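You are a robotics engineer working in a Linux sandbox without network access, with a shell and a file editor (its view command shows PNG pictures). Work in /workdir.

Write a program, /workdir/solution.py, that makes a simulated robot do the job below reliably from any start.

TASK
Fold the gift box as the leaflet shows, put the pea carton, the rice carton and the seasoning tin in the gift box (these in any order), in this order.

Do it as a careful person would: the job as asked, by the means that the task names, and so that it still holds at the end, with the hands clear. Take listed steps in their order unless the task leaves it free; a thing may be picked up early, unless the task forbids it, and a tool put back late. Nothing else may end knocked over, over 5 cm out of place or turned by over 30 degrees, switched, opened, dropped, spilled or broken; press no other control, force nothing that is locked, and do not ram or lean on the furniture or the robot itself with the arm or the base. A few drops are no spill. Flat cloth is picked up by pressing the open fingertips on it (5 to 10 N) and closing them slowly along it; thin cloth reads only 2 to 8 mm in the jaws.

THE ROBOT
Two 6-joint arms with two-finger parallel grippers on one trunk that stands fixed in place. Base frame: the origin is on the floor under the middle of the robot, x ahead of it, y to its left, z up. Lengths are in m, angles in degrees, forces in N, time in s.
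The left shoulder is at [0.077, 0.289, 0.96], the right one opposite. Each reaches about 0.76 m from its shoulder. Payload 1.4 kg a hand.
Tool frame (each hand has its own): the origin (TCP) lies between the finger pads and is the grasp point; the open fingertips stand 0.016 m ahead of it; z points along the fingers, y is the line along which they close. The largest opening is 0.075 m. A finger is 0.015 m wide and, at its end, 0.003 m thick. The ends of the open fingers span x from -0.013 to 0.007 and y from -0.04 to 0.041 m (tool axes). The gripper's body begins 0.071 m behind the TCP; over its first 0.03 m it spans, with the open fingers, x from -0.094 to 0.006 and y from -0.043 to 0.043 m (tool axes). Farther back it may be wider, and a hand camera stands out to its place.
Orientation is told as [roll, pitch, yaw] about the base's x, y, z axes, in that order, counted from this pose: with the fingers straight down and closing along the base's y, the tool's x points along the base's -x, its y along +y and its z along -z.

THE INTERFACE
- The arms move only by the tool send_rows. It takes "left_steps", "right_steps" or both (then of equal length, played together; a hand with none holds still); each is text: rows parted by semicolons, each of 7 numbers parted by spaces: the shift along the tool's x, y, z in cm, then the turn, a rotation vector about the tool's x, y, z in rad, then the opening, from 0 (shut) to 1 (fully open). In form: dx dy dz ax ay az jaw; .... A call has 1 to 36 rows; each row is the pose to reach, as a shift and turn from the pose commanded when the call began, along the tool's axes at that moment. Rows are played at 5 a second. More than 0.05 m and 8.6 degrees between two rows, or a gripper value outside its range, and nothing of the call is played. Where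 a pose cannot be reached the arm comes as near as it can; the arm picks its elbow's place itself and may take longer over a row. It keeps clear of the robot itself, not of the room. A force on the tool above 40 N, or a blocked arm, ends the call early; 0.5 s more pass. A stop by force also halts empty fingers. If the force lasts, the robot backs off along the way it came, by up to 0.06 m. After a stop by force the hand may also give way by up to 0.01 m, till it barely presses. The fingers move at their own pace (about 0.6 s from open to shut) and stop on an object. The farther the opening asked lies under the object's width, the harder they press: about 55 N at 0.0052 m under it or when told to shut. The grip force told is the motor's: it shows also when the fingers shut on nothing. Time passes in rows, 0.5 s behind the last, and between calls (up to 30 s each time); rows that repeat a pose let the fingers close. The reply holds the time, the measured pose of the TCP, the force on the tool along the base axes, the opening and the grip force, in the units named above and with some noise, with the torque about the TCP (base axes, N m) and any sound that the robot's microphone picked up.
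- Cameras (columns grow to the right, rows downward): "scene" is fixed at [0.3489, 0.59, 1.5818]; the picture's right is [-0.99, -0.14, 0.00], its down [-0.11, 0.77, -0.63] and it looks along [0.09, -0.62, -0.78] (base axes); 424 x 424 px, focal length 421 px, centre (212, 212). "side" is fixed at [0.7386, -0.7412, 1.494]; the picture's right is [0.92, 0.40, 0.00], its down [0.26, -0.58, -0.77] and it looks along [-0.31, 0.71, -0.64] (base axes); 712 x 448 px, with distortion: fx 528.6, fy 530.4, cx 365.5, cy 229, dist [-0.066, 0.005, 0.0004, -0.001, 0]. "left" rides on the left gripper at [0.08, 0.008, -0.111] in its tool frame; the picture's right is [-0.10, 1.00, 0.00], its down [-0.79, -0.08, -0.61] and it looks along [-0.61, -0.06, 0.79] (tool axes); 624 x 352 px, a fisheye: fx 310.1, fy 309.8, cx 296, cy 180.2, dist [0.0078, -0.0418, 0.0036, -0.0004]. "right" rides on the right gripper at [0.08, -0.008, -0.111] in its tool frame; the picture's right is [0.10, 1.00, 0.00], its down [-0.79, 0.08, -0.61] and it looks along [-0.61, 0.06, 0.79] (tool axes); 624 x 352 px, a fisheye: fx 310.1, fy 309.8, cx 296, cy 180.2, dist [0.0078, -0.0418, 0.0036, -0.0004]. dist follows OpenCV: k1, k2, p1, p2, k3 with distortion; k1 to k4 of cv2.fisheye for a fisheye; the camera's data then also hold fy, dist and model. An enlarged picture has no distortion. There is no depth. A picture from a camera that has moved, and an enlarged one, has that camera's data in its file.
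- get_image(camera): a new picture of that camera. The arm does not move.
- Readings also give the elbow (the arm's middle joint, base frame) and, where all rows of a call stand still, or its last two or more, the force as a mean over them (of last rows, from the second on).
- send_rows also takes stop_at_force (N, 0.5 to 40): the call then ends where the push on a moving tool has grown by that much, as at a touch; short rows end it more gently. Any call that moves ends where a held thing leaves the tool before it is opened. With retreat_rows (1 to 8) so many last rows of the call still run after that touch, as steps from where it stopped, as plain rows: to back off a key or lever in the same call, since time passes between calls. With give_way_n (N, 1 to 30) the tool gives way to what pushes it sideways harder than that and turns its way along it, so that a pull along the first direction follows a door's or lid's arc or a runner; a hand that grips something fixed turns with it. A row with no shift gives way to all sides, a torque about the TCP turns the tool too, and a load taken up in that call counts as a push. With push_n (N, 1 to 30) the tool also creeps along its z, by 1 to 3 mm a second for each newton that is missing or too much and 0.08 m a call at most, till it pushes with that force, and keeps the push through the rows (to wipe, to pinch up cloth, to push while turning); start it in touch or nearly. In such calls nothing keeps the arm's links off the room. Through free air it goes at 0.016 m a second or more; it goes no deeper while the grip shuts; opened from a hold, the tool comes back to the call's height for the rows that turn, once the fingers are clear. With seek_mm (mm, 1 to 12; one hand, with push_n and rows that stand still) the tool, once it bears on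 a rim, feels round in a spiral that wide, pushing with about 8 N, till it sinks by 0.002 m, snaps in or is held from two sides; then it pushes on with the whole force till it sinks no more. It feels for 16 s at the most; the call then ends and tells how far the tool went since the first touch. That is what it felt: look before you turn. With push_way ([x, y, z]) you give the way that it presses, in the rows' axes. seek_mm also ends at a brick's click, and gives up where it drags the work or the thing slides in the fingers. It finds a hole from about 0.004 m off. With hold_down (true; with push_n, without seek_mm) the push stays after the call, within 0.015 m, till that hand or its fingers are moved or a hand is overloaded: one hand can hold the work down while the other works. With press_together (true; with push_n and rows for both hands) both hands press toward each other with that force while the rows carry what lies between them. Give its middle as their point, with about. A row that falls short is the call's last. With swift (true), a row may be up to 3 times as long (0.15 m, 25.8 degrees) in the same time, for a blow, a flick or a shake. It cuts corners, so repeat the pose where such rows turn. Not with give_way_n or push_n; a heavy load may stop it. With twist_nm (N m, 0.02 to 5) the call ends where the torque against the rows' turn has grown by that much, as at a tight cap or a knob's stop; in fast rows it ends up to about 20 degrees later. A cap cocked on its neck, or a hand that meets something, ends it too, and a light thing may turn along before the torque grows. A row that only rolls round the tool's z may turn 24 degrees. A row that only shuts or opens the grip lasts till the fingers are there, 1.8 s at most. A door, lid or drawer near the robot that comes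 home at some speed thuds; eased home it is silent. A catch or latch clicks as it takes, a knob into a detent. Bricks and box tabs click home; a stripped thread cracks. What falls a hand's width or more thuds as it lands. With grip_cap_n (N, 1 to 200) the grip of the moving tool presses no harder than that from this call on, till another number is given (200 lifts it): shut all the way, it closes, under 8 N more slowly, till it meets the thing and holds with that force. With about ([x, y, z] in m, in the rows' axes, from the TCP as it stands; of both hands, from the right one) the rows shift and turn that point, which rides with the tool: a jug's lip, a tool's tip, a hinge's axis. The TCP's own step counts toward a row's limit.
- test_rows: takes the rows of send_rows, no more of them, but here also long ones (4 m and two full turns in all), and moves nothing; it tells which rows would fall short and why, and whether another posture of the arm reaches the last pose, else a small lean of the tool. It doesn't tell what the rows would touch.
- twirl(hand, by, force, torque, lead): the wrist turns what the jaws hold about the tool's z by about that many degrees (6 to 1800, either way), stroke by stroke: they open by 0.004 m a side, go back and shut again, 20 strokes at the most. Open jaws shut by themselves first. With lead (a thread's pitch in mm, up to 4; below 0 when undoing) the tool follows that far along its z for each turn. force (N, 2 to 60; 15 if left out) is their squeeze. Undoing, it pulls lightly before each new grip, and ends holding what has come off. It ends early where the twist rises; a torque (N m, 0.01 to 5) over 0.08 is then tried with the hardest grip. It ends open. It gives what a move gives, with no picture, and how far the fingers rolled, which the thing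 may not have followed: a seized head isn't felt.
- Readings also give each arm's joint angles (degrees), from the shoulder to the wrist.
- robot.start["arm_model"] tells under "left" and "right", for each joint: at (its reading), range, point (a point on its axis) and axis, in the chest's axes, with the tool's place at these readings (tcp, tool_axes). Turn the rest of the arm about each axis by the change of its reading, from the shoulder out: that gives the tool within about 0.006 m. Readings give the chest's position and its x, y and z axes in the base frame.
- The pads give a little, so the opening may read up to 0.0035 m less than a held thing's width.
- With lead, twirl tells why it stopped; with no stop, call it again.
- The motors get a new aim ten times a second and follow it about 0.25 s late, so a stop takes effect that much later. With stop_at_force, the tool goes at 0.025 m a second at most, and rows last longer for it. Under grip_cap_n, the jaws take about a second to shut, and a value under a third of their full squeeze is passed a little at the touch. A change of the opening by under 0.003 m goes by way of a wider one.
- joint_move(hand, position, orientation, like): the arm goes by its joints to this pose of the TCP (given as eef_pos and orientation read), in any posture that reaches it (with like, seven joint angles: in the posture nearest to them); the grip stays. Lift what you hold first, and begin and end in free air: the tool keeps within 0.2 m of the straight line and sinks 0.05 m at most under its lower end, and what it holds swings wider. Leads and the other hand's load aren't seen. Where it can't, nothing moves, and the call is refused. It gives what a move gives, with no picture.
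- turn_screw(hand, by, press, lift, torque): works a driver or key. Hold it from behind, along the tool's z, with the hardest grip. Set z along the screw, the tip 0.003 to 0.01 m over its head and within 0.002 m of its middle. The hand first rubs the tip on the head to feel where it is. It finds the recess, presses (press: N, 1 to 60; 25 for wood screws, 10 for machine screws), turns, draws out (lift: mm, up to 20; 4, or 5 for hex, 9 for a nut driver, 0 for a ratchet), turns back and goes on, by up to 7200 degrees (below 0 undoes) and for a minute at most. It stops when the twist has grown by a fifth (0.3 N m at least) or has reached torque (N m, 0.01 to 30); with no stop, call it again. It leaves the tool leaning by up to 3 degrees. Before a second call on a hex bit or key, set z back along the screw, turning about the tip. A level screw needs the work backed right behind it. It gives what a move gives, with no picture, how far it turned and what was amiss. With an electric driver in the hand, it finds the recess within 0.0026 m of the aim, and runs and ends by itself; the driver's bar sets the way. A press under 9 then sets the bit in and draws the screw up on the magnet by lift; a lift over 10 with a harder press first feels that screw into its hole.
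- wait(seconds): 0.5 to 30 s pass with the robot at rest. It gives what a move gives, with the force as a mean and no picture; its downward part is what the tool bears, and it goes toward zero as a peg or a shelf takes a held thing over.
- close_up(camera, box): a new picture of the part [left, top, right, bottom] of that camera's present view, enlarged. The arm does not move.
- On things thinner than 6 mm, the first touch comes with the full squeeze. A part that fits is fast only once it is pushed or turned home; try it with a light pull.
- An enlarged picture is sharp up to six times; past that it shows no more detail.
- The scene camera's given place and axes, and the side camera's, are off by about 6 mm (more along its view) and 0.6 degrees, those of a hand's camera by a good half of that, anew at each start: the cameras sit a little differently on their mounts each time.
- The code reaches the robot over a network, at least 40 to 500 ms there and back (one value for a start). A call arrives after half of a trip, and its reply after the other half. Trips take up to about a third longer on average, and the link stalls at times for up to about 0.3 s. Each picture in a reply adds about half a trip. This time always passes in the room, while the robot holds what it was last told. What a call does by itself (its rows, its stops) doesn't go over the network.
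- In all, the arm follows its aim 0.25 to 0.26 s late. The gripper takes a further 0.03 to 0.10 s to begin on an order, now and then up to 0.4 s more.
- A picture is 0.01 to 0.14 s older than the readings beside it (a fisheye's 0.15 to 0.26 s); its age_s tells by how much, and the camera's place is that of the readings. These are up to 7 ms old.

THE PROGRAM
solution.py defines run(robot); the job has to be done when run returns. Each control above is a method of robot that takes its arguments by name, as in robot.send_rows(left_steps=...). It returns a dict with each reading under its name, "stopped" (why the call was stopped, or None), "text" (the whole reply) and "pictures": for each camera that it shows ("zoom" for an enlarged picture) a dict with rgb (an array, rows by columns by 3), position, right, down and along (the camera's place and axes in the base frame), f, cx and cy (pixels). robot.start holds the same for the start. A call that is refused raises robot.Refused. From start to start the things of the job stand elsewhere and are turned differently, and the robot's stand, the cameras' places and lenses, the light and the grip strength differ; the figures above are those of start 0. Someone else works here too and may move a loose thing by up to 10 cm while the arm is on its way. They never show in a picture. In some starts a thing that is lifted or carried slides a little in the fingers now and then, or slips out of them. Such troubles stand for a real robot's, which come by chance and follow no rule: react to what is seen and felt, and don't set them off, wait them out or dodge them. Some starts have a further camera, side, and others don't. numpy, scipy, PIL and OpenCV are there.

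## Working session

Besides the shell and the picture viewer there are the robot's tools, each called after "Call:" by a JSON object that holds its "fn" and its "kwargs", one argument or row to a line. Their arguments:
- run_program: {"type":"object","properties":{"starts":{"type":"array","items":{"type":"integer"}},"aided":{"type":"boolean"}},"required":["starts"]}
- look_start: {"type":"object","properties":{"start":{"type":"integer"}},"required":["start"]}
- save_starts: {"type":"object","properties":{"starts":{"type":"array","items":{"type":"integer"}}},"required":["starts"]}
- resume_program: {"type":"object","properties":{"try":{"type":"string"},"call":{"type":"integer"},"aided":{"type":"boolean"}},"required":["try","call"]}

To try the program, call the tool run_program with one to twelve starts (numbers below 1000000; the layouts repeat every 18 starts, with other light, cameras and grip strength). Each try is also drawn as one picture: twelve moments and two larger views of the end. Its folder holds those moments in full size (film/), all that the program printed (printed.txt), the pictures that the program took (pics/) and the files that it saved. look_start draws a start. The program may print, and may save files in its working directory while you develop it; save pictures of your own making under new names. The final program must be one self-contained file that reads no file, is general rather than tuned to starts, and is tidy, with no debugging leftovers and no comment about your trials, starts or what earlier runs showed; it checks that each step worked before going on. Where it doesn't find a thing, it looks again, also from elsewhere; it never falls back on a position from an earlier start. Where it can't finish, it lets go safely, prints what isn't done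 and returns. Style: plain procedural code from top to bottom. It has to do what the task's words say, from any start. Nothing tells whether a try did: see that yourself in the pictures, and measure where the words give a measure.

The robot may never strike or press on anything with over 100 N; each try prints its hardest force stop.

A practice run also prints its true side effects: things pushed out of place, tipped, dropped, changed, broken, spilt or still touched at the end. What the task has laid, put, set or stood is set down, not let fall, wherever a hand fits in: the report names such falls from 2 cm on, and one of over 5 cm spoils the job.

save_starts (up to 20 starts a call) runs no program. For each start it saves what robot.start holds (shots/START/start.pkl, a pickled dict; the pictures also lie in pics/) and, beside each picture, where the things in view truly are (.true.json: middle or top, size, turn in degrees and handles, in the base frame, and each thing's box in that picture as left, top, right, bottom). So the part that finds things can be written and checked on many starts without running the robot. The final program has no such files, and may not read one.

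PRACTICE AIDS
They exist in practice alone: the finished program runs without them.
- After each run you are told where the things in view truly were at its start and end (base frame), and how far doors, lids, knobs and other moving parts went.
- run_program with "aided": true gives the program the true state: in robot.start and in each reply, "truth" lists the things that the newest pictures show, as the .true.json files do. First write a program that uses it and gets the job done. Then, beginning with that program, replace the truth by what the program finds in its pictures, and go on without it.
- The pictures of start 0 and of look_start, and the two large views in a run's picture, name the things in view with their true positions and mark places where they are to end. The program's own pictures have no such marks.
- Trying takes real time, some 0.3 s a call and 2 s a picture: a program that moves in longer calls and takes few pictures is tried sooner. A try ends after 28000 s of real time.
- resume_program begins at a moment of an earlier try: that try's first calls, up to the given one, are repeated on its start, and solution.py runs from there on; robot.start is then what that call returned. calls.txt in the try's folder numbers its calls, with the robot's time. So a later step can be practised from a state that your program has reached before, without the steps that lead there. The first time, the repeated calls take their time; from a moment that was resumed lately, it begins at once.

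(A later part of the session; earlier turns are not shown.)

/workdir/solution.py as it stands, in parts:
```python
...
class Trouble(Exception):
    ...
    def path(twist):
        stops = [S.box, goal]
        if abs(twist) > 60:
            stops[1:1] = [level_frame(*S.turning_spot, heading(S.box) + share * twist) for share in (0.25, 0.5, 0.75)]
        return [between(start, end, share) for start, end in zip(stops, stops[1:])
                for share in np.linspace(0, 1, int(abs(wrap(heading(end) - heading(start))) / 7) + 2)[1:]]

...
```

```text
truly, parts that move: gift box front wall turns from 90 (shut) to 0 (open) degrees: 0 at the start, 0 to 138.1 on the way, 89.6 at the end; gift box right front ear turns from 90 (shut) to 0 (open) degrees: 0 at the start, -4.9 to 143.1 on the way, 89.6 at the end; gift box right outer wall turns from 90 (shut) to 0 (open) degrees: 0 at the start, -0.1 to 90.6 on the way, 89.5 at the end; gift box right wall top turns from 90 (shut) to 0 (open) degrees: 0 at the start, -0.2 to 99 on the way, 88.7 at the end; gift box right inner wall turns from 90 (shut) to 0 (open) degrees: 0 at the start, -0.1 to 106.1 on the way, 90.6 at the end; gift box back wall turns from 90 (shut) to 0 (open) degrees: 0 at the start, 0 to 156.1 on the way, 88.7 at the end; gift box right back ear turns from 90 (shut) to 0 (open) degrees: 0 at the start, -57.4 to 141 on the way, 89.6 at the end; gift box left front ear turns from 90 (shut) to 0 (open) degrees: 0 at the start, -4.9 to 146.4 on the way, 89.6 at the end

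start 108: the program ran to its end; ended at 763 s after 487 calls; force stops 1, the hardest at 40 N; side effects: none; picture: runs/074_start108/film.png
truly, at the start (base frame, m): gift box middle [0.394, 0.171, 0.741], turned 131.0 degrees; pea carton middle [0.487, -0.29, 0.772], turned -124.0 degrees; gift box inside top [0.391, 0.169, 0.743], turned 131.0 degrees; rice carton middle [0.418, -0.243, 0.772], turned -124.0 degrees; seasoning tin middle [0.518, -0.17, 0.772], turned 146.0 degrees; gift box back wall middle [0.322, 0.109, 0.741], turned to 0.0 degrees (shut 90.0, open 0.0); gift box left back ear middle [0.416, 0.003, 0.741], turned to 0.0 degrees (shut 90.0, open 0.0); gift box right back ear middle [0.231, 0.215, 0.741], turned to 0.0 degrees (shut 90.0, open 0.0); gift box left outer wall middle [0.486, 0.066, 0.741], turned to 0.0 degrees (shut 90.0, open 0.0); gift box right outer wall middle [0.302, 0.277, 0.741], turned to 0.0 degrees (shut 90.0, open 0.0); gift box left wall top middle [0.506, 0.044, 0.741], turned to 0.0 degrees (shut 90.0, open 0.0); gift box front wall middle [0.466, 0.234, 0.741], turned to 0.0 degrees (shut 90.0, open 0.0); gift box right wall top middle [0.283, 0.299, 0.741], turned to 0.0 degrees (shut 90.0, open 0.0); gift box left inner wall middle [0.525, 0.021, 0.741], turned to 0.0 degrees (shut 90.0, open 0.0); gift box right inner wall middle [0.263, 0.322, 0.741], turned to 0.0 degrees (shut 90.0, open 0.0); gift box left front ear middle [0.558, 0.127, 0.741], turned to 0.0 degrees (shut 90.0, open 0.0)
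truly, at the end (base frame, m): gift box middle [0.348, 0.07, 0.741], turned 143.0 degrees; pea carton middle [0.408, 0.021, 0.765], turned -127.0 degrees; gift box inside top [0.345, 0.067, 0.743], turned 143.0 degrees; rice carton middle [0.302, 0.107, 0.765], turned -127.0 degrees; seasoning tin middle [0.356, 0.063, 0.765], turned -177.0 degrees; maple board middle [0.479, -0.226, 0.745], turned 146.0 degrees; gift box right front ear middle [0.282, 0.166, 0.766], turned to 89.6 degrees (shut 90.0, open 0.0); gift box left back ear middle [0.412, -0.028, 0.769], turned to 89.6 degrees (shut 90.0, open 0.0); gift box right wall top middle [0.259, 0.136, 0.795], turned to 87.5 degrees (shut 90.0, open 0.0); gift box right outer wall middle [0.256, 0.138, 0.768], turned to 89.5 degrees (shut 90.0, open 0.0); gift box right inner wall middle [0.262, 0.134, 0.769], turned to 91.7 degrees (shut 90.0, open 0.0); gift box left wall top middle [0.436, 0.005, 0.795], turned to 86.4 degrees (shut 90.0, open 0.0); gift box front wall middle [0.388, 0.125, 0.768], turned to 91.3 degrees (shut 90.0, open 0.0); gift box back wall middle [0.305, 0.013, 0.768], turned to 85.8 degrees (shut 90.0, open 0.0); gift box left outer wall middle [0.439, 0.003, 0.768], turned to 89.5 degrees (shut 90.0, open 0.0); gift box left inner wall middle [0.433, 0.007, 0.769], turned to 92.8 degrees (shut 90.0, open 0.0)
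truly, parts that move: gift box back wall turns from 90 (shut) to 0 (open) degrees: 0 at the start, 0 to 150.8 on the way, 85.8 at the end; gift box left back ear turns from 90 (shut) to 0 (open) degrees: 0 at the start, -46.8 to 156.8 on the way, 89.6 at the end; gift box right back ear turns from 90 (shut) to 0 (open) degrees: 0 at the start, -41.2 to 149.4 on the way, 89.6 at the end; gift box left outer wall turns from 90 (shut) to 0 (open) degrees: 0 at the start, 0 to 90.7 on the way, 89.5 at the end; gift box right outer wall turns from 90 (shut) to 0 (open) degrees: 0 at the start, 0 to 90.5 on the way, 89.5 at the end; gift box left wall top turns from 90 (shut) to 0 (open) degrees: 0 at the start, 0 to 86.5 on the way, 86.4 at the end; gift box front wall turns from 90 (shut) to 0 (open) degrees: 0 at the start, 0 to 140.7 on the way, 91.3 at the end; gift box right wall top turns from 90 (shut) to 0 (open) degrees: 0 at the start, -0.2 to 98.8 on the way, 87.5 at the end
```

```bash
cd /workdir; md5sum solution.py final_074.py runs/074_start99/solution.py; wc -c runs/074_*/printed.txt; python3 -c "
import cv2,glob,numpy as np
t=[]
for s in range(99,109):
    f=sorted(glob.glob(f'runs/074_start{s}/pics/*_right.png'))[-1]
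    im=cv2.imread(f)[0:220,140:480].copy()
    cv2.putText(im,str(s),(5,210),0,0.8,(0,255,255),2)
    t.append(im)
cv2.imwrite('/tmp/m74.png',np.vstack([np.hstack(t[:5]),np.hstack(t[5:])]))
"; for s in $(seq 99 108); do echo -n "$s: "; ls runs/074_start$s/pics/*_right.png | wc -l; done | tr '\n' ' '; grep -nE "dbg|truth|open\(|pickle|start [0-9]" solution.py
```

```text
5fc9619f0ac1a258ce0df54743b06bc6  solution.py
5fc9619f0ac1a258ce0df54743b06bc6  final_074.py
5fc9619f0ac1a258ce0df54743b06bc6  runs/074_start99/solution.py
0 runs/074_start100/printed.txt
0 runs/074_start101/printed.txt
0 runs/074_start102/printed.txt
0 runs/074_start103/printed.txt
0 runs/074_start104/printed.txt
0 runs/074_start105/printed.txt
0 runs/074_start106/printed.txt
0 runs/074_start107/printed.txt
0 runs/074_start108/printed.txt
0 runs/074_start99/printed.txt
0 total
99: 24 100: 18 101: 20 102: 18 103: 21 104: 20 105: 20 106: 20 107: 19 108: 20 
```

View /tmp/m74.png

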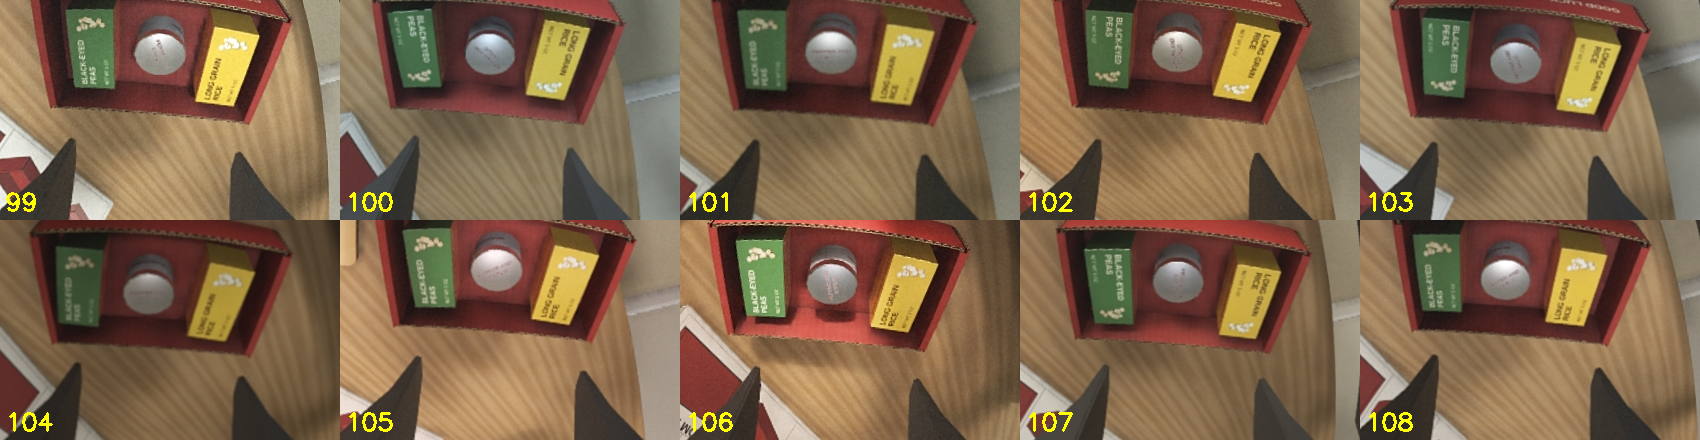

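```bash
cd /workdir && python3 -c "
import cv2,glob,numpy as np
fs=sorted(glob.glob('runs/074_start99/pics/*_right.png'))[-18:]
ims=[cv2.resize(cv2.imread(f)[:, 60:560],None,fx=.5,fy=.5,interpolation=cv2.INTER_AREA) for f in fs]
for im,f in zip(ims,fs): cv2.putText(im,f[-13:-10],(5,20),0,0.6,(0,255,255),2)
cv2.imwrite('/tmp/m99.png',np.vstack([np.hstack(ims[i:i+6]) for i in (0,6,12)]))
"
```

```text
(no output)
```

View /tmp/m99.png

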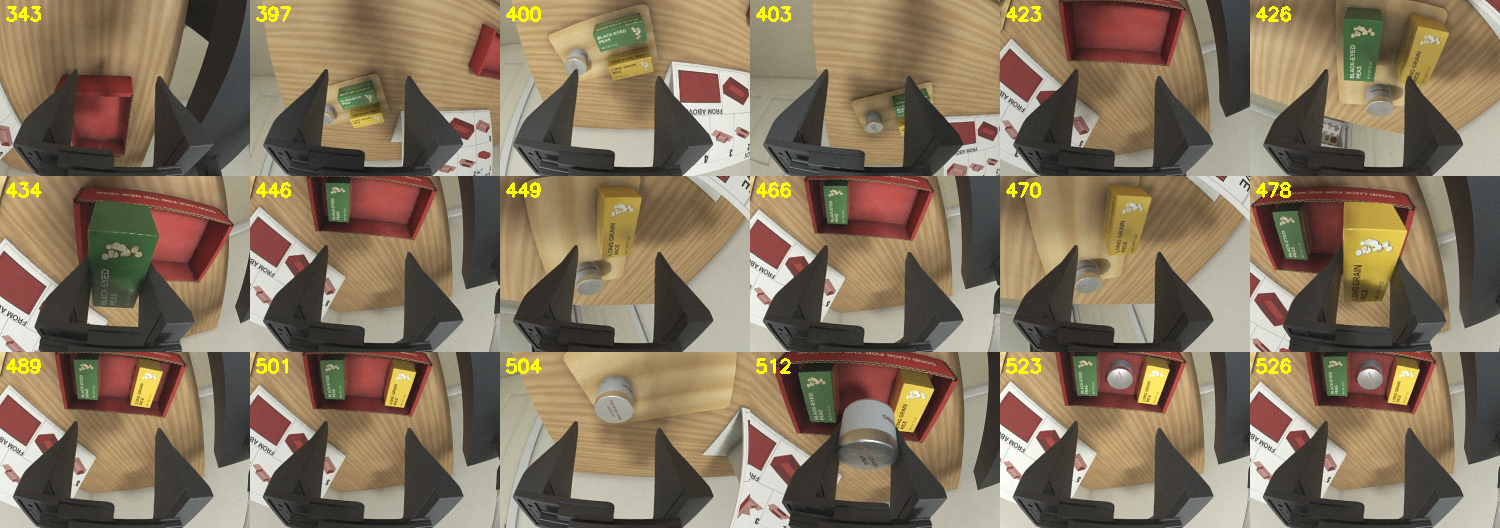

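Call:
{"fn": "run_program", "kwargs": {
  "starts": [91,92,93,94,95,96,97,98]
}}

```text
start 91: the program ran to its end; ended at 812 s after 460 calls; force stops 1, the hardest at 40 N; side effects: none; picture: runs/075_start91/film.png
truly, at the start (base frame, m): gift box middle [0.365, 0.141, 0.741], turned -52.0 degrees; pea carton middle [0.45, -0.229, 0.772], turned 82.0 degrees; gift box inside top [0.368, 0.143, 0.743], turned -52.0 degrees; rice carton middle [0.533, -0.241, 0.772], turned 82.0 degrees; seasoning tin middle [0.475, -0.349, 0.772], turned -8.0 degrees; gift box front wall middle [0.289, 0.083, 0.741], turned to 0.0 degrees (shut 90.0, open 0.0); gift box right front ear middle [0.376, -0.028, 0.741], turned to 0.0 degrees (shut 90.0, open 0.0); gift box right outer wall middle [0.45, 0.03, 0.741], turned to 0.0 degrees (shut 90.0, open 0.0); gift box right wall top middle [0.469, 0.006, 0.741], turned to 0.0 degrees (shut 90.0, open 0.0); gift box left front ear middle [0.205, 0.195, 0.741], turned to 0.0 degrees (shut 90.0, open 0.0); gift box back wall middle [0.441, 0.199, 0.741], turned to 0.0 degrees (shut 90.0, open 0.0); gift box left outer wall middle [0.28, 0.252, 0.741], turned to 0.0 degrees (shut 90.0, open 0.0); gift box right inner wall middle [0.487, -0.017, 0.741], turned to 0.0 degrees (shut 90.0, open 0.0); gift box right back ear middle [0.526, 0.087, 0.741], turned to 0.0 degrees (shut 90.0, open 0.0); gift box left wall top middle [0.261, 0.276, 0.741], turned to 0.0 degrees (shut 90.0, open 0.0); gift box left back ear middle [0.354, 0.31, 0.741], turned to 0.0 degrees (shut 90.0, open 0.0)
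truly, at the end (base frame, m): gift box middle [0.347, 0.073, 0.741], turned -35.0 degrees; pea carton middle [0.407, 0.037, 0.765], turned 49.0 degrees; gift box inside top [0.349, 0.076, 0.743], turned -35.0 degrees; rice carton middle [0.291, 0.122, 0.765], turned 56.0 degrees; seasoning tin middle [0.349, 0.073, 0.765], turned 45.0 degrees; maple board middle [0.485, -0.282, 0.745], turned -8.0 degrees; gift box left back ear middle [0.278, 0.166, 0.766], turned to 89.6 degrees (shut 90.0, open 0.0); gift box left wall top middle [0.256, 0.135, 0.795], turned to 88.8 degrees (shut 90.0, open 0.0); gift box right front ear middle [0.416, -0.021, 0.767], turned to 89.6 degrees (shut 90.0, open 0.0); gift box left outer wall middle [0.253, 0.137, 0.768], turned to 89.5 degrees (shut 90.0, open 0.0); gift box left inner wall middle [0.259, 0.133, 0.769], turned to 90.4 degrees (shut 90.0, open 0.0); gift box back wall middle [0.386, 0.129, 0.768], turned to 91.0 degrees (shut 90.0, open 0.0); gift box front wall middle [0.308, 0.016, 0.768], turned to 90.2 degrees (shut 90.0, open 0.0); gift box right wall top middle [0.437, 0.01, 0.795], turned to 88.8 degrees (shut 90.0, open 0.0); gift box right outer wall middle [0.44, 0.008, 0.768], turned to 89.5 degrees (shut 90.0, open 0.0); gift box right inner wall middle [0.434, 0.012, 0.769], turned to 90.4 degrees (shut 90.0, open 0.0)
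truly, parts that move: gift box front wall turns from 90 (shut) to 0 (open) degrees: 0 at the start, 0 to 151.7 on the way, 90.2 at the end; gift box right front ear turns from 90 (shut) to 0 (open) degrees: 0 at the start, -50 to 147.2 on the way, 89.6 at the end; gift box right outer wall turns from 90 (shut) to 0 (open) degrees: 0 at the start, -0.1 to 90.6 on the way, 89.5 at the end; gift box right wall top turns from 90 (shut) to 0 (open) degrees: 0 at the start, 0 to 99.7 on the way, 88.8 at the end; gift box left front ear turns from 90 (shut) to 0 (open) degrees: 0 at the start, -41.9 to 146.9 on the way, 89.6 at the end; gift box back wall turns from 90 (shut) to 0 (open) degrees: 0 at the start, 0 to 139 on the way, 91 at the end; gift box left outer wall turns from 90 (shut) to 0 (open) degrees: 0 at the start, 0 to 90.5 on the way, 89.5 at the end; gift box right inner wall turns from 90 (shut) to 0 (open) degrees: 0 at the start, 0 to 109.1 on the way, 90.4 at the end

start 92: the program ran to its end; ended at 725 s after 441 calls; force stops 0; side effects: none; picture: runs/075_start92/film.png
truly, at the start (base frame, m): gift box middle [0.415, 0.25, 0.741], turned 74.0 degrees; pea carton middle [0.499, -0.177, 0.772], turned -56.0 degrees; gift box inside top [0.411, 0.251, 0.743], turned 74.0 degrees; rice carton middle [0.429, -0.224, 0.772], turned -56.0 degrees; seasoning tin middle [0.399, -0.104, 0.772], turned -146.0 degrees; gift box back wall middle [0.323, 0.276, 0.741], turned to 0.0 degrees (shut 90.0, open 0.0); gift box left back ear middle [0.285, 0.141, 0.741], turned to 0.0 degrees (shut 90.0, open 0.0); gift box left outer wall middle [0.376, 0.115, 0.741], turned to 0.0 degrees (shut 90.0, open 0.0); gift box left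 wall top middle [0.368, 0.086, 0.741], turned to 0.0 degrees (shut 90.0, open 0.0); gift box left inner wall middle [0.36, 0.058, 0.741], turned to 0.0 degrees (shut 90.0, open 0.0); gift box front wall middle [0.507, 0.223, 0.741], turned to 0.0 degrees (shut 90.0, open 0.0); gift box left front ear middle [0.466, 0.088, 0.741], turned to 0.0 degrees (shut 90.0, open 0.0); maple board middle [0.437, -0.161, 0.745], turned -146.0 degrees; gift box right back ear middle [0.364, 0.411, 0.741], turned to 0.0 degrees (shut 90.0, open 0.0); gift box right outer wall middle [0.454, 0.384, 0.741], turned to 0.0 degrees (shut 90.0, open 0.0); gift box right wall top middle [0.462, 0.413, 0.741], turned to 0.0 degrees (shut 90.0, open 0.0)
truly, at the end (base frame, m): gift box middle [0.335, 0.112, 0.741], turned -34.0 degrees; pea carton middle [0.394, 0.068, 0.765], turned 53.0 degrees; gift box inside top [0.337, 0.115, 0.743], turned -34.0 degrees; rice carton middle [0.272, 0.132, 0.765], turned 58.0 degrees; seasoning tin middle [0.338, 0.106, 0.765], turned -124.0 degrees; maple board middle [0.437, -0.161, 0.745], turned -146.0 degrees; gift box left back ear middle [0.266, 0.206, 0.768], turned to 89.6 degrees (shut 90.0, open 0.0); gift box left wall top middle [0.244, 0.174, 0.795], turned to 87.9 degrees (shut 90.0, open 0.0); gift box back wall middle [0.374, 0.169, 0.768], turned to 88.2 degrees (shut 90.0, open 0.0); gift box left outer wall middle [0.241, 0.175, 0.768], turned to 89.5 degrees (shut 90.0, open 0.0); gift box left inner wall middle [0.247, 0.171, 0.769], turned to 91.4 degrees (shut 90.0, open 0.0); gift box left front ear middle [0.222, 0.142, 0.766], turned to 89.6 degrees (shut 90.0, open 0.0); gift box right front ear middle [0.404, 0.018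, 0.766], turned to 89.6 degrees (shut 90.0, open 0.0); gift box right wall top middle [0.426, 0.049, 0.795], turned to 87.7 degrees (shut 90.0, open 0.0); gift box front wall middle [0.296, 0.055, 0.768], turned to 91.1 degrees (shut 90.0, open 0.0); gift box right outer wall middle [0.429, 0.048, 0.768], turned to 89.5 degrees (shut 90.0, open 0.0)
truly, parts that move: gift box back wall turns from 90 (shut) to 0 (open) degrees: 0 at the start, -0.1 to 139.7 on the way, 88.2 at the end; gift box left back ear turns from 90 (shut) to 0 (open) degrees: 0 at the start, -7.1 to 155.5 on the way, 89.6 at the end; gift box left outer wall turns from 90 (shut) to 0 (open) degrees: 0 at the start, 0 to 90.5 on the way, 89.5 at the end; gift box left wall top turns from 90 (shut) to 0 (open) degrees: 0 at the start, 0 to 99.5 on the way, 87.9 at the end; gift box left inner wall turns from 90 (shut) to 0 (open) degrees: 0 at the start, 0 to 109.9 on the way, 91.4 at the end; gift box front wall turns from 90 (shut) to 0 (open) degrees: 0 at the start, -0.2 to 154.2 on the way, 91.1 at the end; gift box left front ear turns from 90 (shut) to 0 (open) degrees: 0 at the start, -50.8 to 147.4 on the way, 89.6 at the end; gift box right back ear turns from 90 (shut) to 0 (open) degrees: 0 at the start, -7.1 to 148.8 on the way, 89.6 at the end

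start 93: the program ran to its end; ended at 815 s after 458 calls; force stops 0; side effects: none; picture: runs/075_start93/film.png
truly, at the start (base frame, m): gift box middle [0.391, 0.289, 0.741], turned 118.0 degrees; pea carton middle [0.395, -0.123, 0.772], turned 123.0 degrees; gift box inside top [0.387, 0.287, 0.743], turned 118.0 degrees; rice carton middle [0.465, -0.077, 0.772], turned 123.0 degrees; seasoning tin middle [0.494, -0.197, 0.772], turned 33.0 degrees; gift box back wall middle [0.306, 0.245, 0.741], turned to 0.0 degrees (shut 90.0, open 0.0); gift box left back ear middle [0.373, 0.12, 0.741], turned to 0.0 degrees (shut 90.0, open 0.0); gift box left outer wall middle [0.456, 0.165, 0.741], turned to 0.0 degrees (shut 90.0, open 0.0); gift box right back ear middle [0.242, 0.37, 0.741], turned to 0.0 degrees (shut 90.0, open 0.0); gift box left wall top middle [0.47, 0.138, 0.741], turned to 0.0 degrees (shut 90.0, open 0.0); gift box right outer wall middle [0.326, 0.413, 0.741], turned to 0.0 degrees (shut 90.0, open 0.0); gift box front wall middle [0.476, 0.333, 0.741], turned to 0.0 degrees (shut 90.0, open 0.0); gift box left inner wall middle [0.483, 0.112, 0.741], turned to 0.0 degrees (shut 90.0, open 0.0); gift box right wall top middle [0.312, 0.439, 0.741], turned to 0.0 degrees (shut 90.0, open 0.0); gift box left front ear middle [0.54, 0.208, 0.741], turned to 0.0 degrees (shut 90.0, open 0.0); gift box right inner wall middle [0.299, 0.465, 0.741], turned to 0.0 degrees (shut 90.0, open 0.0)
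truly, at the end (base frame, m): gift box middle [0.346, 0.131, 0.741], turned 148.0 degrees; pea carton middle [0.403, 0.087, 0.765], turned -122.0 degrees; gift box inside top [0.344, 0.127, 0.743], turned 148.0 degrees; rice carton middle [0.286, 0.152, 0.765], turned -122.0 degrees; seasoning tin middle [0.35, 0.126, 0.765], turned 65.0 degrees; gift box right front ear middle [0.272, 0.221, 0.767], turned to 89.6 degrees (shut 90.0, open 0.0); gift box right wall top middle [0.252, 0.189, 0.795], turned to 87.8 degrees (shut 90.0, open 0.0); maple board middle [0.457, -0.14, 0.745], turned 33.0 degrees; gift box front wall middle [0.382, 0.19, 0.768], turned to 89.7 degrees (shut 90.0, open 0.0); gift box right outer wall middle [0.249, 0.19, 0.768], turned to 89.5 degrees (shut 90.0, open 0.0); gift box right inner wall middle [0.255, 0.187, 0.769], turned to 91.4 degrees (shut 90.0, open 0.0); gift box right back ear middle [0.232, 0.156, 0.767], turned to 89.6 degrees (shut 90.0, open 0.0); gift box left front ear middle [0.46, 0.106, 0.767], turned to 89.6 degrees (shut 90.0, open 0.0); gift box back wall middle [0.31, 0.072, 0.768], turned to 89.9 degrees (shut 90.0, open 0.0); gift box left wall top middle [0.44, 0.073, 0.795], turned to 86.5 degrees (shut 90.0, open 0.0); gift box left back ear middle [0.419, 0.041, 0.767], turned to 89.6 degrees (shut 90.0, open 0.0)
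truly, parts that move: gift box back wall turns from 90 (shut) to 0 (open) degrees: 0 at the start, 0 to 152.9 on the way, 89.9 at the end; gift box left back ear turns from 90 (shut) to 0 (open) degrees: 0 at the start, -46.4 to 145.6 on the way, 89.6 at the end; gift box left outer wall turns from 90 (shut) to 0 (open) degrees: 0 at the start, 0 to 90.5 on the way, 89.5 at the end; gift box right back ear turns from 90 (shut) to 0 (open) degrees: 0 at the start, -46.4 to 146.7 on the way, 89.6 at the end; gift box left wall top turns from 90 (shut) to 0 (open) degrees: 0 at the start, -0.1 to 99.4 on the way, 86.5 at the end; gift box right outer wall turns from 90 (shut) to 0 (open) degrees: 0 at the start, -1.9 to 90.6 on the way, 89.5 at the end; gift box front wall turns from 90 (shut) to 0 (open) degrees: 0 at the start, -0.2 to 141.5 on the way, 89.7 at the end; gift box left inner wall turns from 90 (shut) to 0 (open) degrees: 0 at the start, -0.1 to 110.7 on the way, 92.7 at the end

start 94: the program ran to its end; ended at 650 s after 447 calls; force stops 0; side effects: none; picture: runs/075_start94/film.png
truly, at the start (base frame, m): gift box middle [0.367, 0.31, 0.741], turned -110.0 degrees; pea carton middle [0.379, -0.203, 0.772], turned -60.0 degrees; gift box inside top [0.371, 0.309, 0.743], turned -110.0 degrees; rice carton middle [0.307, -0.246, 0.772], turned -60.0 degrees; seasoning tin middle [0.284, -0.124, 0.772], turned -150.0 degrees; gift box right wall top middle [0.309, 0.151, 0.741], turned to 0.0 degrees (shut 90.0, open 0.0); gift box right outer wall middle [0.319, 0.179, 0.741], turned to 0.0 degrees (shut 90.0, open 0.0); gift box right inner wall middle [0.299, 0.123, 0.741], turned to 0.0 degrees (shut 90.0,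 open 0.0); maple board middle [0.319, -0.183, 0.745], turned -150.0 degrees; gift box right front ear middle [0.23, 0.21, 0.741], turned to 0.0 degrees (shut 90.0, open 0.0); gift box right back ear middle [0.407, 0.146, 0.741], turned to 0.0 degrees (shut 90.0, open 0.0); gift box front wall middle [0.277, 0.343, 0.741], turned to 0.0 degrees (shut 90.0, open 0.0); gift box back wall middle [0.457, 0.278, 0.741], turned to 0.0 degrees (shut 90.0, open 0.0); gift box left outer wall middle [0.415, 0.442, 0.741], turned to 0.0 degrees (shut 90.0, open 0.0); gift box left front ear middle [0.326, 0.475, 0.741], turned to 0.0 degrees (shut 90.0, open 0.0); gift box left back ear middle [0.504, 0.41, 0.741], turned to 0.0 degrees (shut 90.0, open 0.0)
truly, at the end (base frame, m): gift box middle [0.345, 0.076, 0.741], turned 144.0 degrees; pea carton middle [0.397, 0.031, 0.765], turned 54.0 degrees; gift box inside top [0.342, 0.072, 0.743], turned 144.0 degrees; rice carton middle [0.295, 0.116, 0.765], turned 54.0 degrees; seasoning tin middle [0.345, 0.069, 0.765], turned 170.0 degrees; maple board middle [0.319, -0.183, 0.745], turned -150.0 degrees; gift box right front ear middle [0.279, 0.172, 0.767], turned to 89.6 degrees (shut 90.0, open 0.0); gift box right wall top middle [0.256, 0.141, 0.795], turned to 89.3 degrees (shut 90.0, open 0.0); gift box left back ear middle [0.41, -0.021, 0.768], turned to 89.6 degrees (shut 90.0, open 0.0); gift box right outer wall middle [0.253, 0.143, 0.768], turned to 89.4 degrees (shut 90.0, open 0.0); gift box right inner wall middle [0.259, 0.139, 0.769], turned to 90.0 degrees (shut 90.0, open 0.0); gift box front wall middle [0.386, 0.132, 0.768], turned to 88.8 degrees (shut 90.0, open 0.0); gift box left wall top middle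 [0.433, 0.011, 0.795], turned to 90.1 degrees (shut 90.0, open 0.0); gift box back wall middle [0.303, 0.019, 0.768], turned to 87.7 degrees (shut 90.0, open 0.0); gift box left outer wall middle [0.436, 0.009, 0.768], turned to 89.4 degrees (shut 90.0, open 0.0); gift box left inner wall middle [0.43, 0.013, 0.768], turned to 89.1 degrees (shut 90.0, open 0.0)
truly, parts that move: gift box right wall top turns from 90 (shut) to 0 (open) degrees: 0 at the start, -0.2 to 99.2 on the way, 89.3 at the end; gift box right outer wall turns from 90 (shut) to 0 (open) degrees: 0 at the start, 0 to 90.6 on the way, 89.4 at the end; gift box right inner wall turns from 90 (shut) to 0 (open) degrees: 0 at the start, -0.1 to 109.2 on the way, 90 at the end; gift box right front ear turns from 90 (shut) to 0 (open) degrees: 0 at the start, -4.8 to 153.4 on the way, 89.6 at the end; gift box right back ear turns from 90 (shut) to 0 (open) degrees: 0 at the start, -60.1 to 147.6 on the way, 89.6 at the end; gift box front wall turns from 90 (shut) to 0 (open) degrees: 0 at the start, 0 to 138.1 on the way, 88.8 at the end; gift box back wall turns from 90 (shut) to 0 (open) degrees: 0 at the start, -0.1 to 157 on the way, 87.7 at the end; gift box left outer wall turns from 90 (shut) to 0 (open) degrees: 0 at the start, 0 to 90.6 on the way, 89.4 at the end

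start 95: the program ran to its end; ended at 735 s after 465 calls; force stops 0; side effects: none; picture: runs/075_start95/film.png
truly, at the start (base frame, m): gift box middle [0.507, 0.171, 0.741], turned -94.0 degrees; pea carton middle [0.514, -0.19, 0.772], turned 3.0 degrees; gift box inside top [0.511, 0.171, 0.743], turned -94.0 degrees; rice carton middle [0.519, -0.274, 0.772], turned 3.0 degrees; seasoning tin middle [0.401, -0.239, 0.772], turned -87.0 degrees; gift box right front ear middle [0.404, 0.037, 0.741], turned to 0.0 degrees (shut 90.0, open 0.0); gift box front wall middle [0.412, 0.178, 0.741], turned to 0.0 degrees (shut 90.0, open 0.0); gift box right outer wall middle [0.498, 0.032, 0.741], turned to 0.0 degrees (shut 90.0, open 0.0); gift box right wall top middle [0.496, 0.002, 0.741], turned to 0.0 degrees (shut 90.0, open 0.0); gift box right inner wall middle [0.494, -0.028, 0.741], turned to 0.0 degrees (shut 90.0, open 0.0); gift box left front ear middle [0.422, 0.318, 0.741], turned to 0.0 degrees (shut 90.0, open 0.0); maple board middle [0.469, -0.235, 0.745], turned -87.0 degrees; gift box left outer wall middle [0.516, 0.311, 0.741], turned to 0.0 degrees (shut 90.0, open 0.0); gift box right back ear middle [0.592, 0.025, 0.741], turned to 0.0 degrees (shut 90.0, open 0.0); gift box back wall middle [0.603, 0.165, 0.741], turned to 0.0 degrees (shut 90.0, open 0.0); gift box left wall top middle [0.518, 0.341, 0.741], turned to 0.0 degrees (shut 90.0, open 0.0)
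truly, at the end (base frame, m): gift box middle [0.405, 0.079, 0.741], turned 145.0 degrees; pea carton middle [0.464, 0.034, 0.765], turned 55.0 degrees; gift box inside top [0.403, 0.076, 0.743], turned 145.0 degrees; rice carton middle [0.352, 0.116, 0.765], turned 53.0 degrees; seasoning tin middle [0.403, 0.076, 0.765], turned -14.0 degrees; maple board middle [0.469, -0.235, 0.745], turned -87.0 degrees; gift box right front ear middle [0.337, 0.174, 0.767], turned to 89.6 degrees (shut 90.0, open 0.0); gift box right wall top middle [0.315, 0.142, 0.795], turned to 90.0 degrees (shut 90.0, open 0.0); gift box right outer wall middle [0.312, 0.144, 0.768], turned to 89.5 degrees (shut 90.0, open 0.0); gift box right inner wall middle [0.318, 0.14, 0.768], turned to 89.2 degrees (shut 90.0, open 0.0); gift box front wall middle [0.444, 0.136, 0.768], turned to 90.1 degrees (shut 90.0, open 0.0); gift box right back ear middle [0.293, 0.111, 0.767], turned to 89.6 degrees (shut 90.0, open 0.0); gift box left back ear middle [0.473, -0.015, 0.767], turned to 89.6 degrees (shut 90.0, open 0.0); gift box back wall middle [0.365, 0.023, 0.768], turned to 90.3 degrees (shut 90.0, open 0.0); gift box left wall top middle [0.495, 0.016, 0.795], turned to 87.2 degrees (shut 90.0, open 0.0); gift box left outer wall middle [0.498, 0.014, 0.768], turned to 89.5 degrees (shut 90.0, open 0.0)
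truly, parts that move: gift box right front ear turns from 90 (shut) to 0 (open) degrees: 0 at the start, -6.7 to 155.3 on the way, 89.6 at the end; gift box front wall turns from 90 (shut) to 0 (open) degrees: 0 at the start, -0.1 to 139.5 on the way, 90.1 at the end; gift box right outer wall turns from 90 (shut) to 0 (open) degrees: 0 at the start, -1.9 to 90.6 on the way, 89.5 at the end; gift box right wall top turns from 90 (shut) to 0 (open) degrees: 0 at the start, 0 to 99.6 on the way, 90 at the end; gift box right inner wall turns from 90 (shut) to 0 (open) degrees: 0 at the start, 0 to 108.8 on the way, 89.2 at the end; gift box left front ear turns from 90 (shut) to 0 (open) degrees: 0 at the start, -6.7 to 148.2 on the way, 89.6 at the end; gift box left outer wall turns from 90 (shut) to 0 (open) degrees: 0 at the start, 0 to 90.6 on the way, 89.5 at the end; gift box right back ear turns from 90 (shut) to 0 (open) degrees: 0 at the start, -50.8 to 143.1 on the way, 89.6 at the end

start 96: the program ran to its end; ended at 668 s after 442 calls; force stops 1, the hardest at 40 N; side effects: none; picture: runs/075_start96/film.png
truly, at the start (base frame, m): gift box middle [0.413, 0.098, 0.741], turned 82.0 degrees; pea carton middle [0.437, -0.361, 0.772], turned -174.0 degrees; gift box inside top [0.409, 0.098, 0.743], turned 82.0 degrees; rice carton middle [0.428, -0.278, 0.772], turned -174.0 degrees; seasoning tin middle [0.548, -0.307, 0.772], turned 96.0 degrees; gift box back wall middle [0.318, 0.111, 0.741], turned to 0.0 degrees (shut 90.0, open 0.0); gift box left back ear middle [0.3, -0.028, 0.741], turned to 0.0 degrees (shut 90.0, open 0.0); maple board middle [0.48, -0.314, 0.745], turned 96.0 degrees; gift box left inner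 wall middle [0.385, -0.099, 0.741], turned to 0.0 degrees (shut 90.0, open 0.0); gift box left outer wall middle [0.393, -0.041, 0.741], turned to 0.0 degrees (shut 90.0, open 0.0); gift box left wall top middle [0.389, -0.07, 0.741], turned to 0.0 degrees (shut 90.0, open 0.0); gift box right back ear middle [0.339, 0.25, 0.741], turned to 0.0 degrees (shut 90.0, open 0.0); gift box left front ear middle [0.486, -0.055, 0.741], turned to 0.0 degrees (shut 90.0, open 0.0); gift box front wall middle [0.507, 0.084, 0.741], turned to 0.0 degrees (shut 90.0, open 0.0); gift box right outer wall middle [0.432, 0.236, 0.741], turned to 0.0 degrees (shut 90.0, open 0.0); gift box right wall top middle [0.436, 0.266, 0.741], turned to 0.0 degrees (shut 90.0, open 0.0)
truly, at the end (base frame, m): gift box middle [0.346, 0.079, 0.741], turned -38.0 degrees; pea carton middle [0.401, 0.041, 0.765], turned -127.0 degrees; gift box inside top [0.349, 0.083, 0.743], turned -38.0 degrees; rice carton middle [0.297, 0.127, 0.765], turned -130.0 degrees; seasoning tin middle [0.349, 0.08, 0.765], turned 134.0 degrees; maple board middle [0.48, -0.314, 0.745], turned 96.0 degrees; gift box left back ear middle [0.283, 0.177, 0.767], turned to 89.6 degrees (shut 90.0, open 0.0); gift box left wall top middle [0.259, 0.147, 0.795], turned to 88.0 degrees (shut 90.0, open 0.0); gift box left outer wall middle [0.257, 0.149, 0.768], turned to 89.5 degrees (shut 90.0, open 0.0); gift box left inner wall middle [0.262, 0.145, 0.769], turned to 91.2 degrees (shut 90.0, open 0.0); gift box right front ear middle [0.41, -0.018, 0.767], turned to 89.6 degrees (shut 90.0, open 0.0); gift box back wall middle [0.389, 0.134, 0.768], turned to 89.9 degrees (shut 90.0, open 0.0); gift box right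 wall top middle [0.433, 0.012, 0.795], turned to 88.3 degrees (shut 90.0, open 0.0); gift box left front ear middle [0.236, 0.117, 0.767], turned to 89.6 degrees (shut 90.0, open 0.0); gift box front wall middle [0.304, 0.025, 0.768], turned to 90.4 degrees (shut 90.0, open 0.0); gift box right outer wall middle [0.436, 0.01, 0.768], turned to 89.5 degrees (shut 90.0, open 0.0)
truly, parts that move: gift box back wall turns from 90 (shut) to 0 (open) degrees: 0 at the start, 0 to 138.1 on the way, 89.9 at the end; gift box left back ear turns from 90 (shut) to 0 (open) degrees: 0 at the start, -4.8 to 155.7 on the way, 89.6 at the end; gift box left inner wall turns from 90 (shut) to 0 (open) degrees: 0 at the start, 0 to 110.4 on the way, 91.2 at the end; gift box left outer wall turns from 90 (shut) to 0 (open) degrees: 0 at the start, 0 to 90.5 on the way, 89.5 at the end; gift box left wall top turns from 90 (shut) to 0 (open) degrees: 0 at the start, 0 to 99.7 on the way, 88 at the end; gift box right back ear turns from 90 (shut) to 0 (open) degrees: 0 at the start, -4.8 to 160.5 on the way, 89.6 at the end; gift box left front ear turns from 90 (shut) to 0 (open) degrees: 0 at the start, -56.6 to 150 on the way, 89.6 at the end; gift box front wall turns from 90 (shut) to 0 (open) degrees: 0 at the start, -0.3 to 155.9 on the way, 90.4 at the end

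start 97: the program ran to its end; ended at 694 s after 450 calls; force stops 0; side effects: none; picture: runs/075_start97/film.png
truly, at the start (base frame, m): gift box middle [0.446, 0.097, 0.741], turned 69.0 degrees; pea carton middle [0.464, -0.302, 0.772], turned -176.0 degrees; gift box inside top [0.442, 0.098, 0.743], turned 69.0 degrees; rice carton middle [0.458, -0.219, 0.772], turned -176.0 degrees; seasoning tin middle [0.577, -0.252, 0.772], turned 94.0 degrees; gift box left back ear middle [0.307, 0.0, 0.741], turned to 0.0 degrees (shut 90.0, open 0.0); gift box back wall middle [0.357, 0.132, 0.741], turned to 0.0 degrees (shut 90.0, open 0.0); gift box left outer wall middle [0.395, -0.034, 0.741], turned to 0.0 degrees (shut 90.0, open 0.0); gift box left wall top middle [0.384, -0.061, 0.741], turned to 0.0 degrees (shut 90.0, open 0.0); gift box left inner wall middle [0.374, -0.089, 0.741], turned to 0.0 degrees (shut 90.0, open 0.0); gift box left front ear middle [0.483, -0.069, 0.741], turned to 0.0 degrees (shut 90.0, open 0.0); gift box right back ear middle [0.409, 0.262, 0.741], turned to 0.0 degrees (shut 90.0, open 0.0); gift box front wall middle [0.535, 0.062, 0.741], turned to 0.0 degrees (shut 90.0, open 0.0); gift box right outer wall middle [0.497, 0.227, 0.741], turned to 0.0 degrees (shut 90.0, open 0.0); gift box right wall top middle [0.508, 0.255, 0.741], turned to 0.0 degrees (shut 90.0, open 0.0); gift box right inner wall middle [0.519, 0.282, 0.741], turned to 0.0 degrees (shut 90.0, open 0.0)
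truly, at the end (base frame, m): gift box middle [0.406, 0.073, 0.741], turned -34.0 degrees; pea carton middle [0.46, 0.031, 0.765], turned -120.0 degrees; gift box inside top [0.408, 0.076, 0.743], turned -34.0 degrees; rice carton middle [0.356, 0.112, 0.765], turned -129.0 degrees; seasoning tin middle [0.405, 0.067, 0.765], turned 143.0 degrees; maple board middle [0.509, -0.257, 0.745], turned 94.0 degrees; gift box left back ear middle [0.338, 0.168, 0.769], turned to 89.6 degrees (shut 90.0, open 0.0); gift box left wall top middle [0.315, 0.135, 0.795], turned to 88.2 degrees (shut 90.0, open 0.0); gift box left outer wall middle [0.312, 0.137, 0.768], turned to 89.4 degrees (shut 90.0, open 0.0); gift box left inner wall middle [0.318, 0.133, 0.769], turned to 91.0 degrees (shut 90.0, open 0.0); gift box right front ear middle [0.475, -0.021, 0.767], turned to 89.6 degrees (shut 90.0, open 0.0); gift box front wall middle [0.367, 0.016, 0.768], turned to 89.7 degrees (shut 90.0, open 0.0); gift box back wall middle [0.446, 0.131, 0.768], turned to 86.2 degrees (shut 90.0, open 0.0); gift box left front ear middle [0.294, 0.103, 0.767], turned to 89.6 degrees (shut 90.0, open 0.0); gift box right wall top middle [0.497, 0.01, 0.795], turned to 87.6 degrees (shut 90.0, open 0.0); gift box right outer wall middle [0.5, 0.008, 0.768], turned to 89.4 degrees (shut 90.0, open 0.0)
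truly, parts that move: gift box left back ear turns from 90 (shut) to 0 (open) degrees: 0 at the start, -5.7 to 154.9 on the way, 89.6 at the end; gift box back wall turns from 90 (shut) to 0 (open) degrees: 0 at the start, 0 to 138.7 on the way, 86.2 at the end; gift box left outer wall turns from 90 (shut) to 0 (open) degrees: 0 at the start, -2 to 90.6 on the way, 89.4 at the end; gift box left wall top turns from 90 (shut) to 0 (open) degrees: 0 at the start, 0 to 99.5 on the way, 88.2 at the end; gift box left inner wall turns from 90 (shut) to 0 (open) degrees: 0 at the start, 0 to 110.7 on the way, 91 at the end; gift box left front ear turns from 90 (shut) to 0 (open) degrees: 0 at the start, -66.3 to 148.2 on the way, 89.6 at the end; gift box right back ear turns from 90 (shut) to 0 (open) degrees: 0 at the start, -5.7 to 149.4 on the way, 89.6 at the end; gift box front wall turns from 90 (shut) to 0 (open) degrees: 0 at the start, 0 to 159 on the way, 89.7 at the end

start 98: the program ran to its end; ended at 706 s after 451 calls; force stops 1, the hardest at 40 N; side effects: none; picture: runs/075_start98/film.png
truly, at the start (base frame, m): gift box middle [0.4, 0.224, 0.741], turned 118.0 degrees; pea carton middle [0.611, -0.22, 0.772], turned -55.0 degrees; gift box inside top [0.396, 0.222, 0.743], turned 118.0 degrees; rice carton middle [0.542, -0.268, 0.772], turned -55.0 degrees; seasoning tin middle [0.511, -0.149, 0.772], turned -145.0 degrees; gift box back wall middle [0.315, 0.18, 0.741], turned to 0.0 degrees (shut 90.0, open 0.0); gift box left back ear middle [0.382, 0.056, 0.741], turned to 0.0 degrees (shut 90.0, open 0.0); gift box left outer wall middle [0.465, 0.1, 0.741], turned to 0.0 degrees (shut 90.0, open 0.0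); gift box left wall top middle [0.479, 0.074, 0.741], turned to 0.0 degrees (shut 90.0, open 0.0); gift box front wall middle [0.484, 0.269, 0.741], turned to 0.0 degrees (shut 90.0, open 0.0); gift box right back ear middle [0.251, 0.305, 0.741], turned to 0.0 degrees (shut 90.0, open 0.0); gift box left inner wall middle [0.493, 0.048, 0.741], turned to 0.0 degrees (shut 90.0, open 0.0); gift box right outer wall middle [0.334, 0.348, 0.741], turned to 0.0 degrees (shut 90.0, open 0.0); gift box left front ear middle [0.549, 0.144, 0.741], turned to 0.0 degrees (shut 90.0, open 0.0); gift box right wall top middle [0.32, 0.374, 0.741], turned to 0.0 degrees (shut 90.0, open 0.0); gift box right front ear middle [0.417, 0.393, 0.741], turned to 0.0 degrees (shut 90.0, open 0.0)
truly, at the end (base frame, m): gift box middle [0.345, 0.085, 0.741], turned 145.0 degrees; pea carton middle [0.405, 0.044, 0.765], turned 56.0 degrees; gift box inside top [0.343, 0.082, 0.743], turned 145.0 degrees; rice carton middle [0.298, 0.126, 0.765], turned 55.0 degrees; seasoning tin middle [0.351, 0.082, 0.765], turned -89.0 degrees; gift box right front ear middle [0.277, 0.18, 0.767], turned to 89.6 degrees (shut 90.0, open 0.0); maple board middle [0.55, -0.205, 0.745], turned -145.0 degrees; gift box right wall top middle [0.255, 0.148, 0.795], turned to 87.3 degrees (shut 90.0, open 0.0); gift box right outer wall middle [0.252, 0.15, 0.768], turned to 89.5 degrees (shut 90.0, open 0.0); gift box right inner wall middle [0.258, 0.146, 0.769], turned to 91.9 degrees (shut 90.0, open 0.0); gift box front wall middle [0.385, 0.142, 0.768], turned to 89.9 degrees (shut 90.0, open 0.0); gift box left back ear middle [0.413, -0.009, 0.767], turned to 89.6 degrees (shut 90.0, open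 0.0); gift box right back ear middle [0.233, 0.117, 0.767], turned to 89.6 degrees (shut 90.0, open 0.0); gift box left wall top middle [0.435, 0.022, 0.795], turned to 88.1 degrees (shut 90.0, open 0.0); gift box back wall middle [0.305, 0.029, 0.768], turned to 90.3 degrees (shut 90.0, open 0.0); gift box left outer wall middle [0.438, 0.02, 0.768], turned to 89.5 degrees (shut 90.0, open 0.0)
truly, parts that move: gift box back wall turns from 90 (shut) to 0 (open) degrees: 0 at the start, 0 to 151.7 on the way, 90.3 at the end; gift box left back ear turns from 90 (shut) to 0 (open) degrees: 0 at the start, -49.9 to 155.2 on the way, 89.6 at the end; gift box left outer wall turns from 90 (shut) to 0 (open) degrees: 0 at the start, 0 to 90.5 on the way, 89.5 at the end; gift box left wall top turns from 90 (shut) to 0 (open) degrees: 0 at the start, 0 to 99.6 on the way, 88.1 at the end; gift box front wall turns from 90 (shut) to 0 (open) degrees: 0 at the start, 0 to 140.2 on the way, 89.9 at the end; gift box right back ear turns from 90 (shut) to 0 (open) degrees: 0 at the start, -41.9 to 147.1 on the way, 89.6 at the end; gift box left inner wall turns from 90 (shut) to 0 (open) degrees: 0 at the start, 0 to 105.7 on the way, 91.1 at the end; gift box right outer wall turns from 90 (shut) to 0 (open) degrees: 0 at the start, 0 to 90.5 on the way, 89.5 at the end
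```

```bash
cd /workdir; md5sum solution.py final_074.py runs/075_start91/solution.py; cat runs/075_*/printed.txt | wc -c; python3 -c "
import cv2,glob,numpy as np
t=[]
for s in range(91,99):
    f=sorted(glob.glob(f'runs/075_start{s}/pics/*_right.png'))[-1]
    im=cv2.imread(f)[0:220,140:480].copy()
    cv2.putText(im,str(s),(5,210),0,0.8,(0,255,255),2)
    t.append(im)
cv2.imwrite('/tmp/m75.png',np.vstack([np.hstack(t[:4]),np.hstack(t[4:])]))
import os
for d in sorted(glob.glob('runs/07[45]_start*'),key=lambda d:int(d.split('start')[1])):
    L=[int(os.path.basename(f)[:3]) for f in glob.glob(d+'/pics/*_left.png')]
    R=sorted(int(os.path.basename(f)[:3]) for f in glob.glob(d+'/pics/*_right.png'))
    R=[r for r in R if r>max(L)]
    print(d[5:],len(R),np.diff(R))
"; sed -n '396,416p' runs/074_start99/calls.txt | tr '\n' ';'
```

```text
5fc9619f0ac1a258ce0df54743b06bc6  solution.py
5fc9619f0ac1a258ce0df54743b06bc6  final_074.py
5fc9619f0ac1a258ce0df54743b06bc6  runs/075_start91/solution.py
0
075_start91 12 [ 3  9 11  3  9 11 11  3  9 11  2]
075_start92 13 [ 3  9 11  3  9 11 11  3  4  8 11  2]
075_start93 12 [ 3  8 12  3  8 11 12  3  8 12  2]
075_start94 12 [ 4  8 11  3  9 11 11  3  9 11  2]
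075_start95 12 [ 3  8 11  3  9 11 11  4  8 11  2]
075_start96 12 [ 3  8 11  4  8 11 12  3  8 11  2]
075_start97 12 [ 3  9 11  3  8 12 10  3  9 11  2]
075_start98 12 [ 3  9 11  3  8 12 11  3  9 11  2]
074_start99 14 [ 3  8 12  3 17  4  8 11 12  3  8 11  3]
074_start100 12 [ 3  9 11  3  9 11 11  3  9 11  2]
074_start101 12 [ 3  8 11  4  8 11 12  3  8 11  2]
074_start102 12 [ 4  8 11  3  8 12 11  3  8 12  2]
074_start103 12 [ 3  8 12  3  8 11 12  3  8 11  2]
074_start104 12 [ 3  9 11  3  8 12 11  3  8 12  2]
074_start105 12 [ 3  8 12  3  8 11 12  3  8 11  2]
074_start106 13 [ 4  8 11  3  9 11 11  3  3  9 11  2]
074_start107 13 [ 3  9 11  3  9 11 18 11  3  8 12  2]
074_start108 12 [ 3  8 12  3  8 11 12  3  8 11  2]
396 796.0 s joint_move;397 797.6 s wait;398 798.1 s get_image;399 800.0 s send_rows;400 801.3 s send_rows;401 803.1 s send_rows;402 805.0 s send_rows;403 806.8 s send_rows;404 808.0 s joint_move;405 809.3 s send_rows;406 810.8 s send_rows;407 812.0 s send_rows;408 813.5 s send_rows;409 815.4 s send_rows;410 816.6 s joint_move;411 818.7 s joint_move;412 820.2 s send_rows;413 822.1 s joint_move;414 823.7 s wait;415 824.3 s get_image;416 827.1 s joint_move;
```

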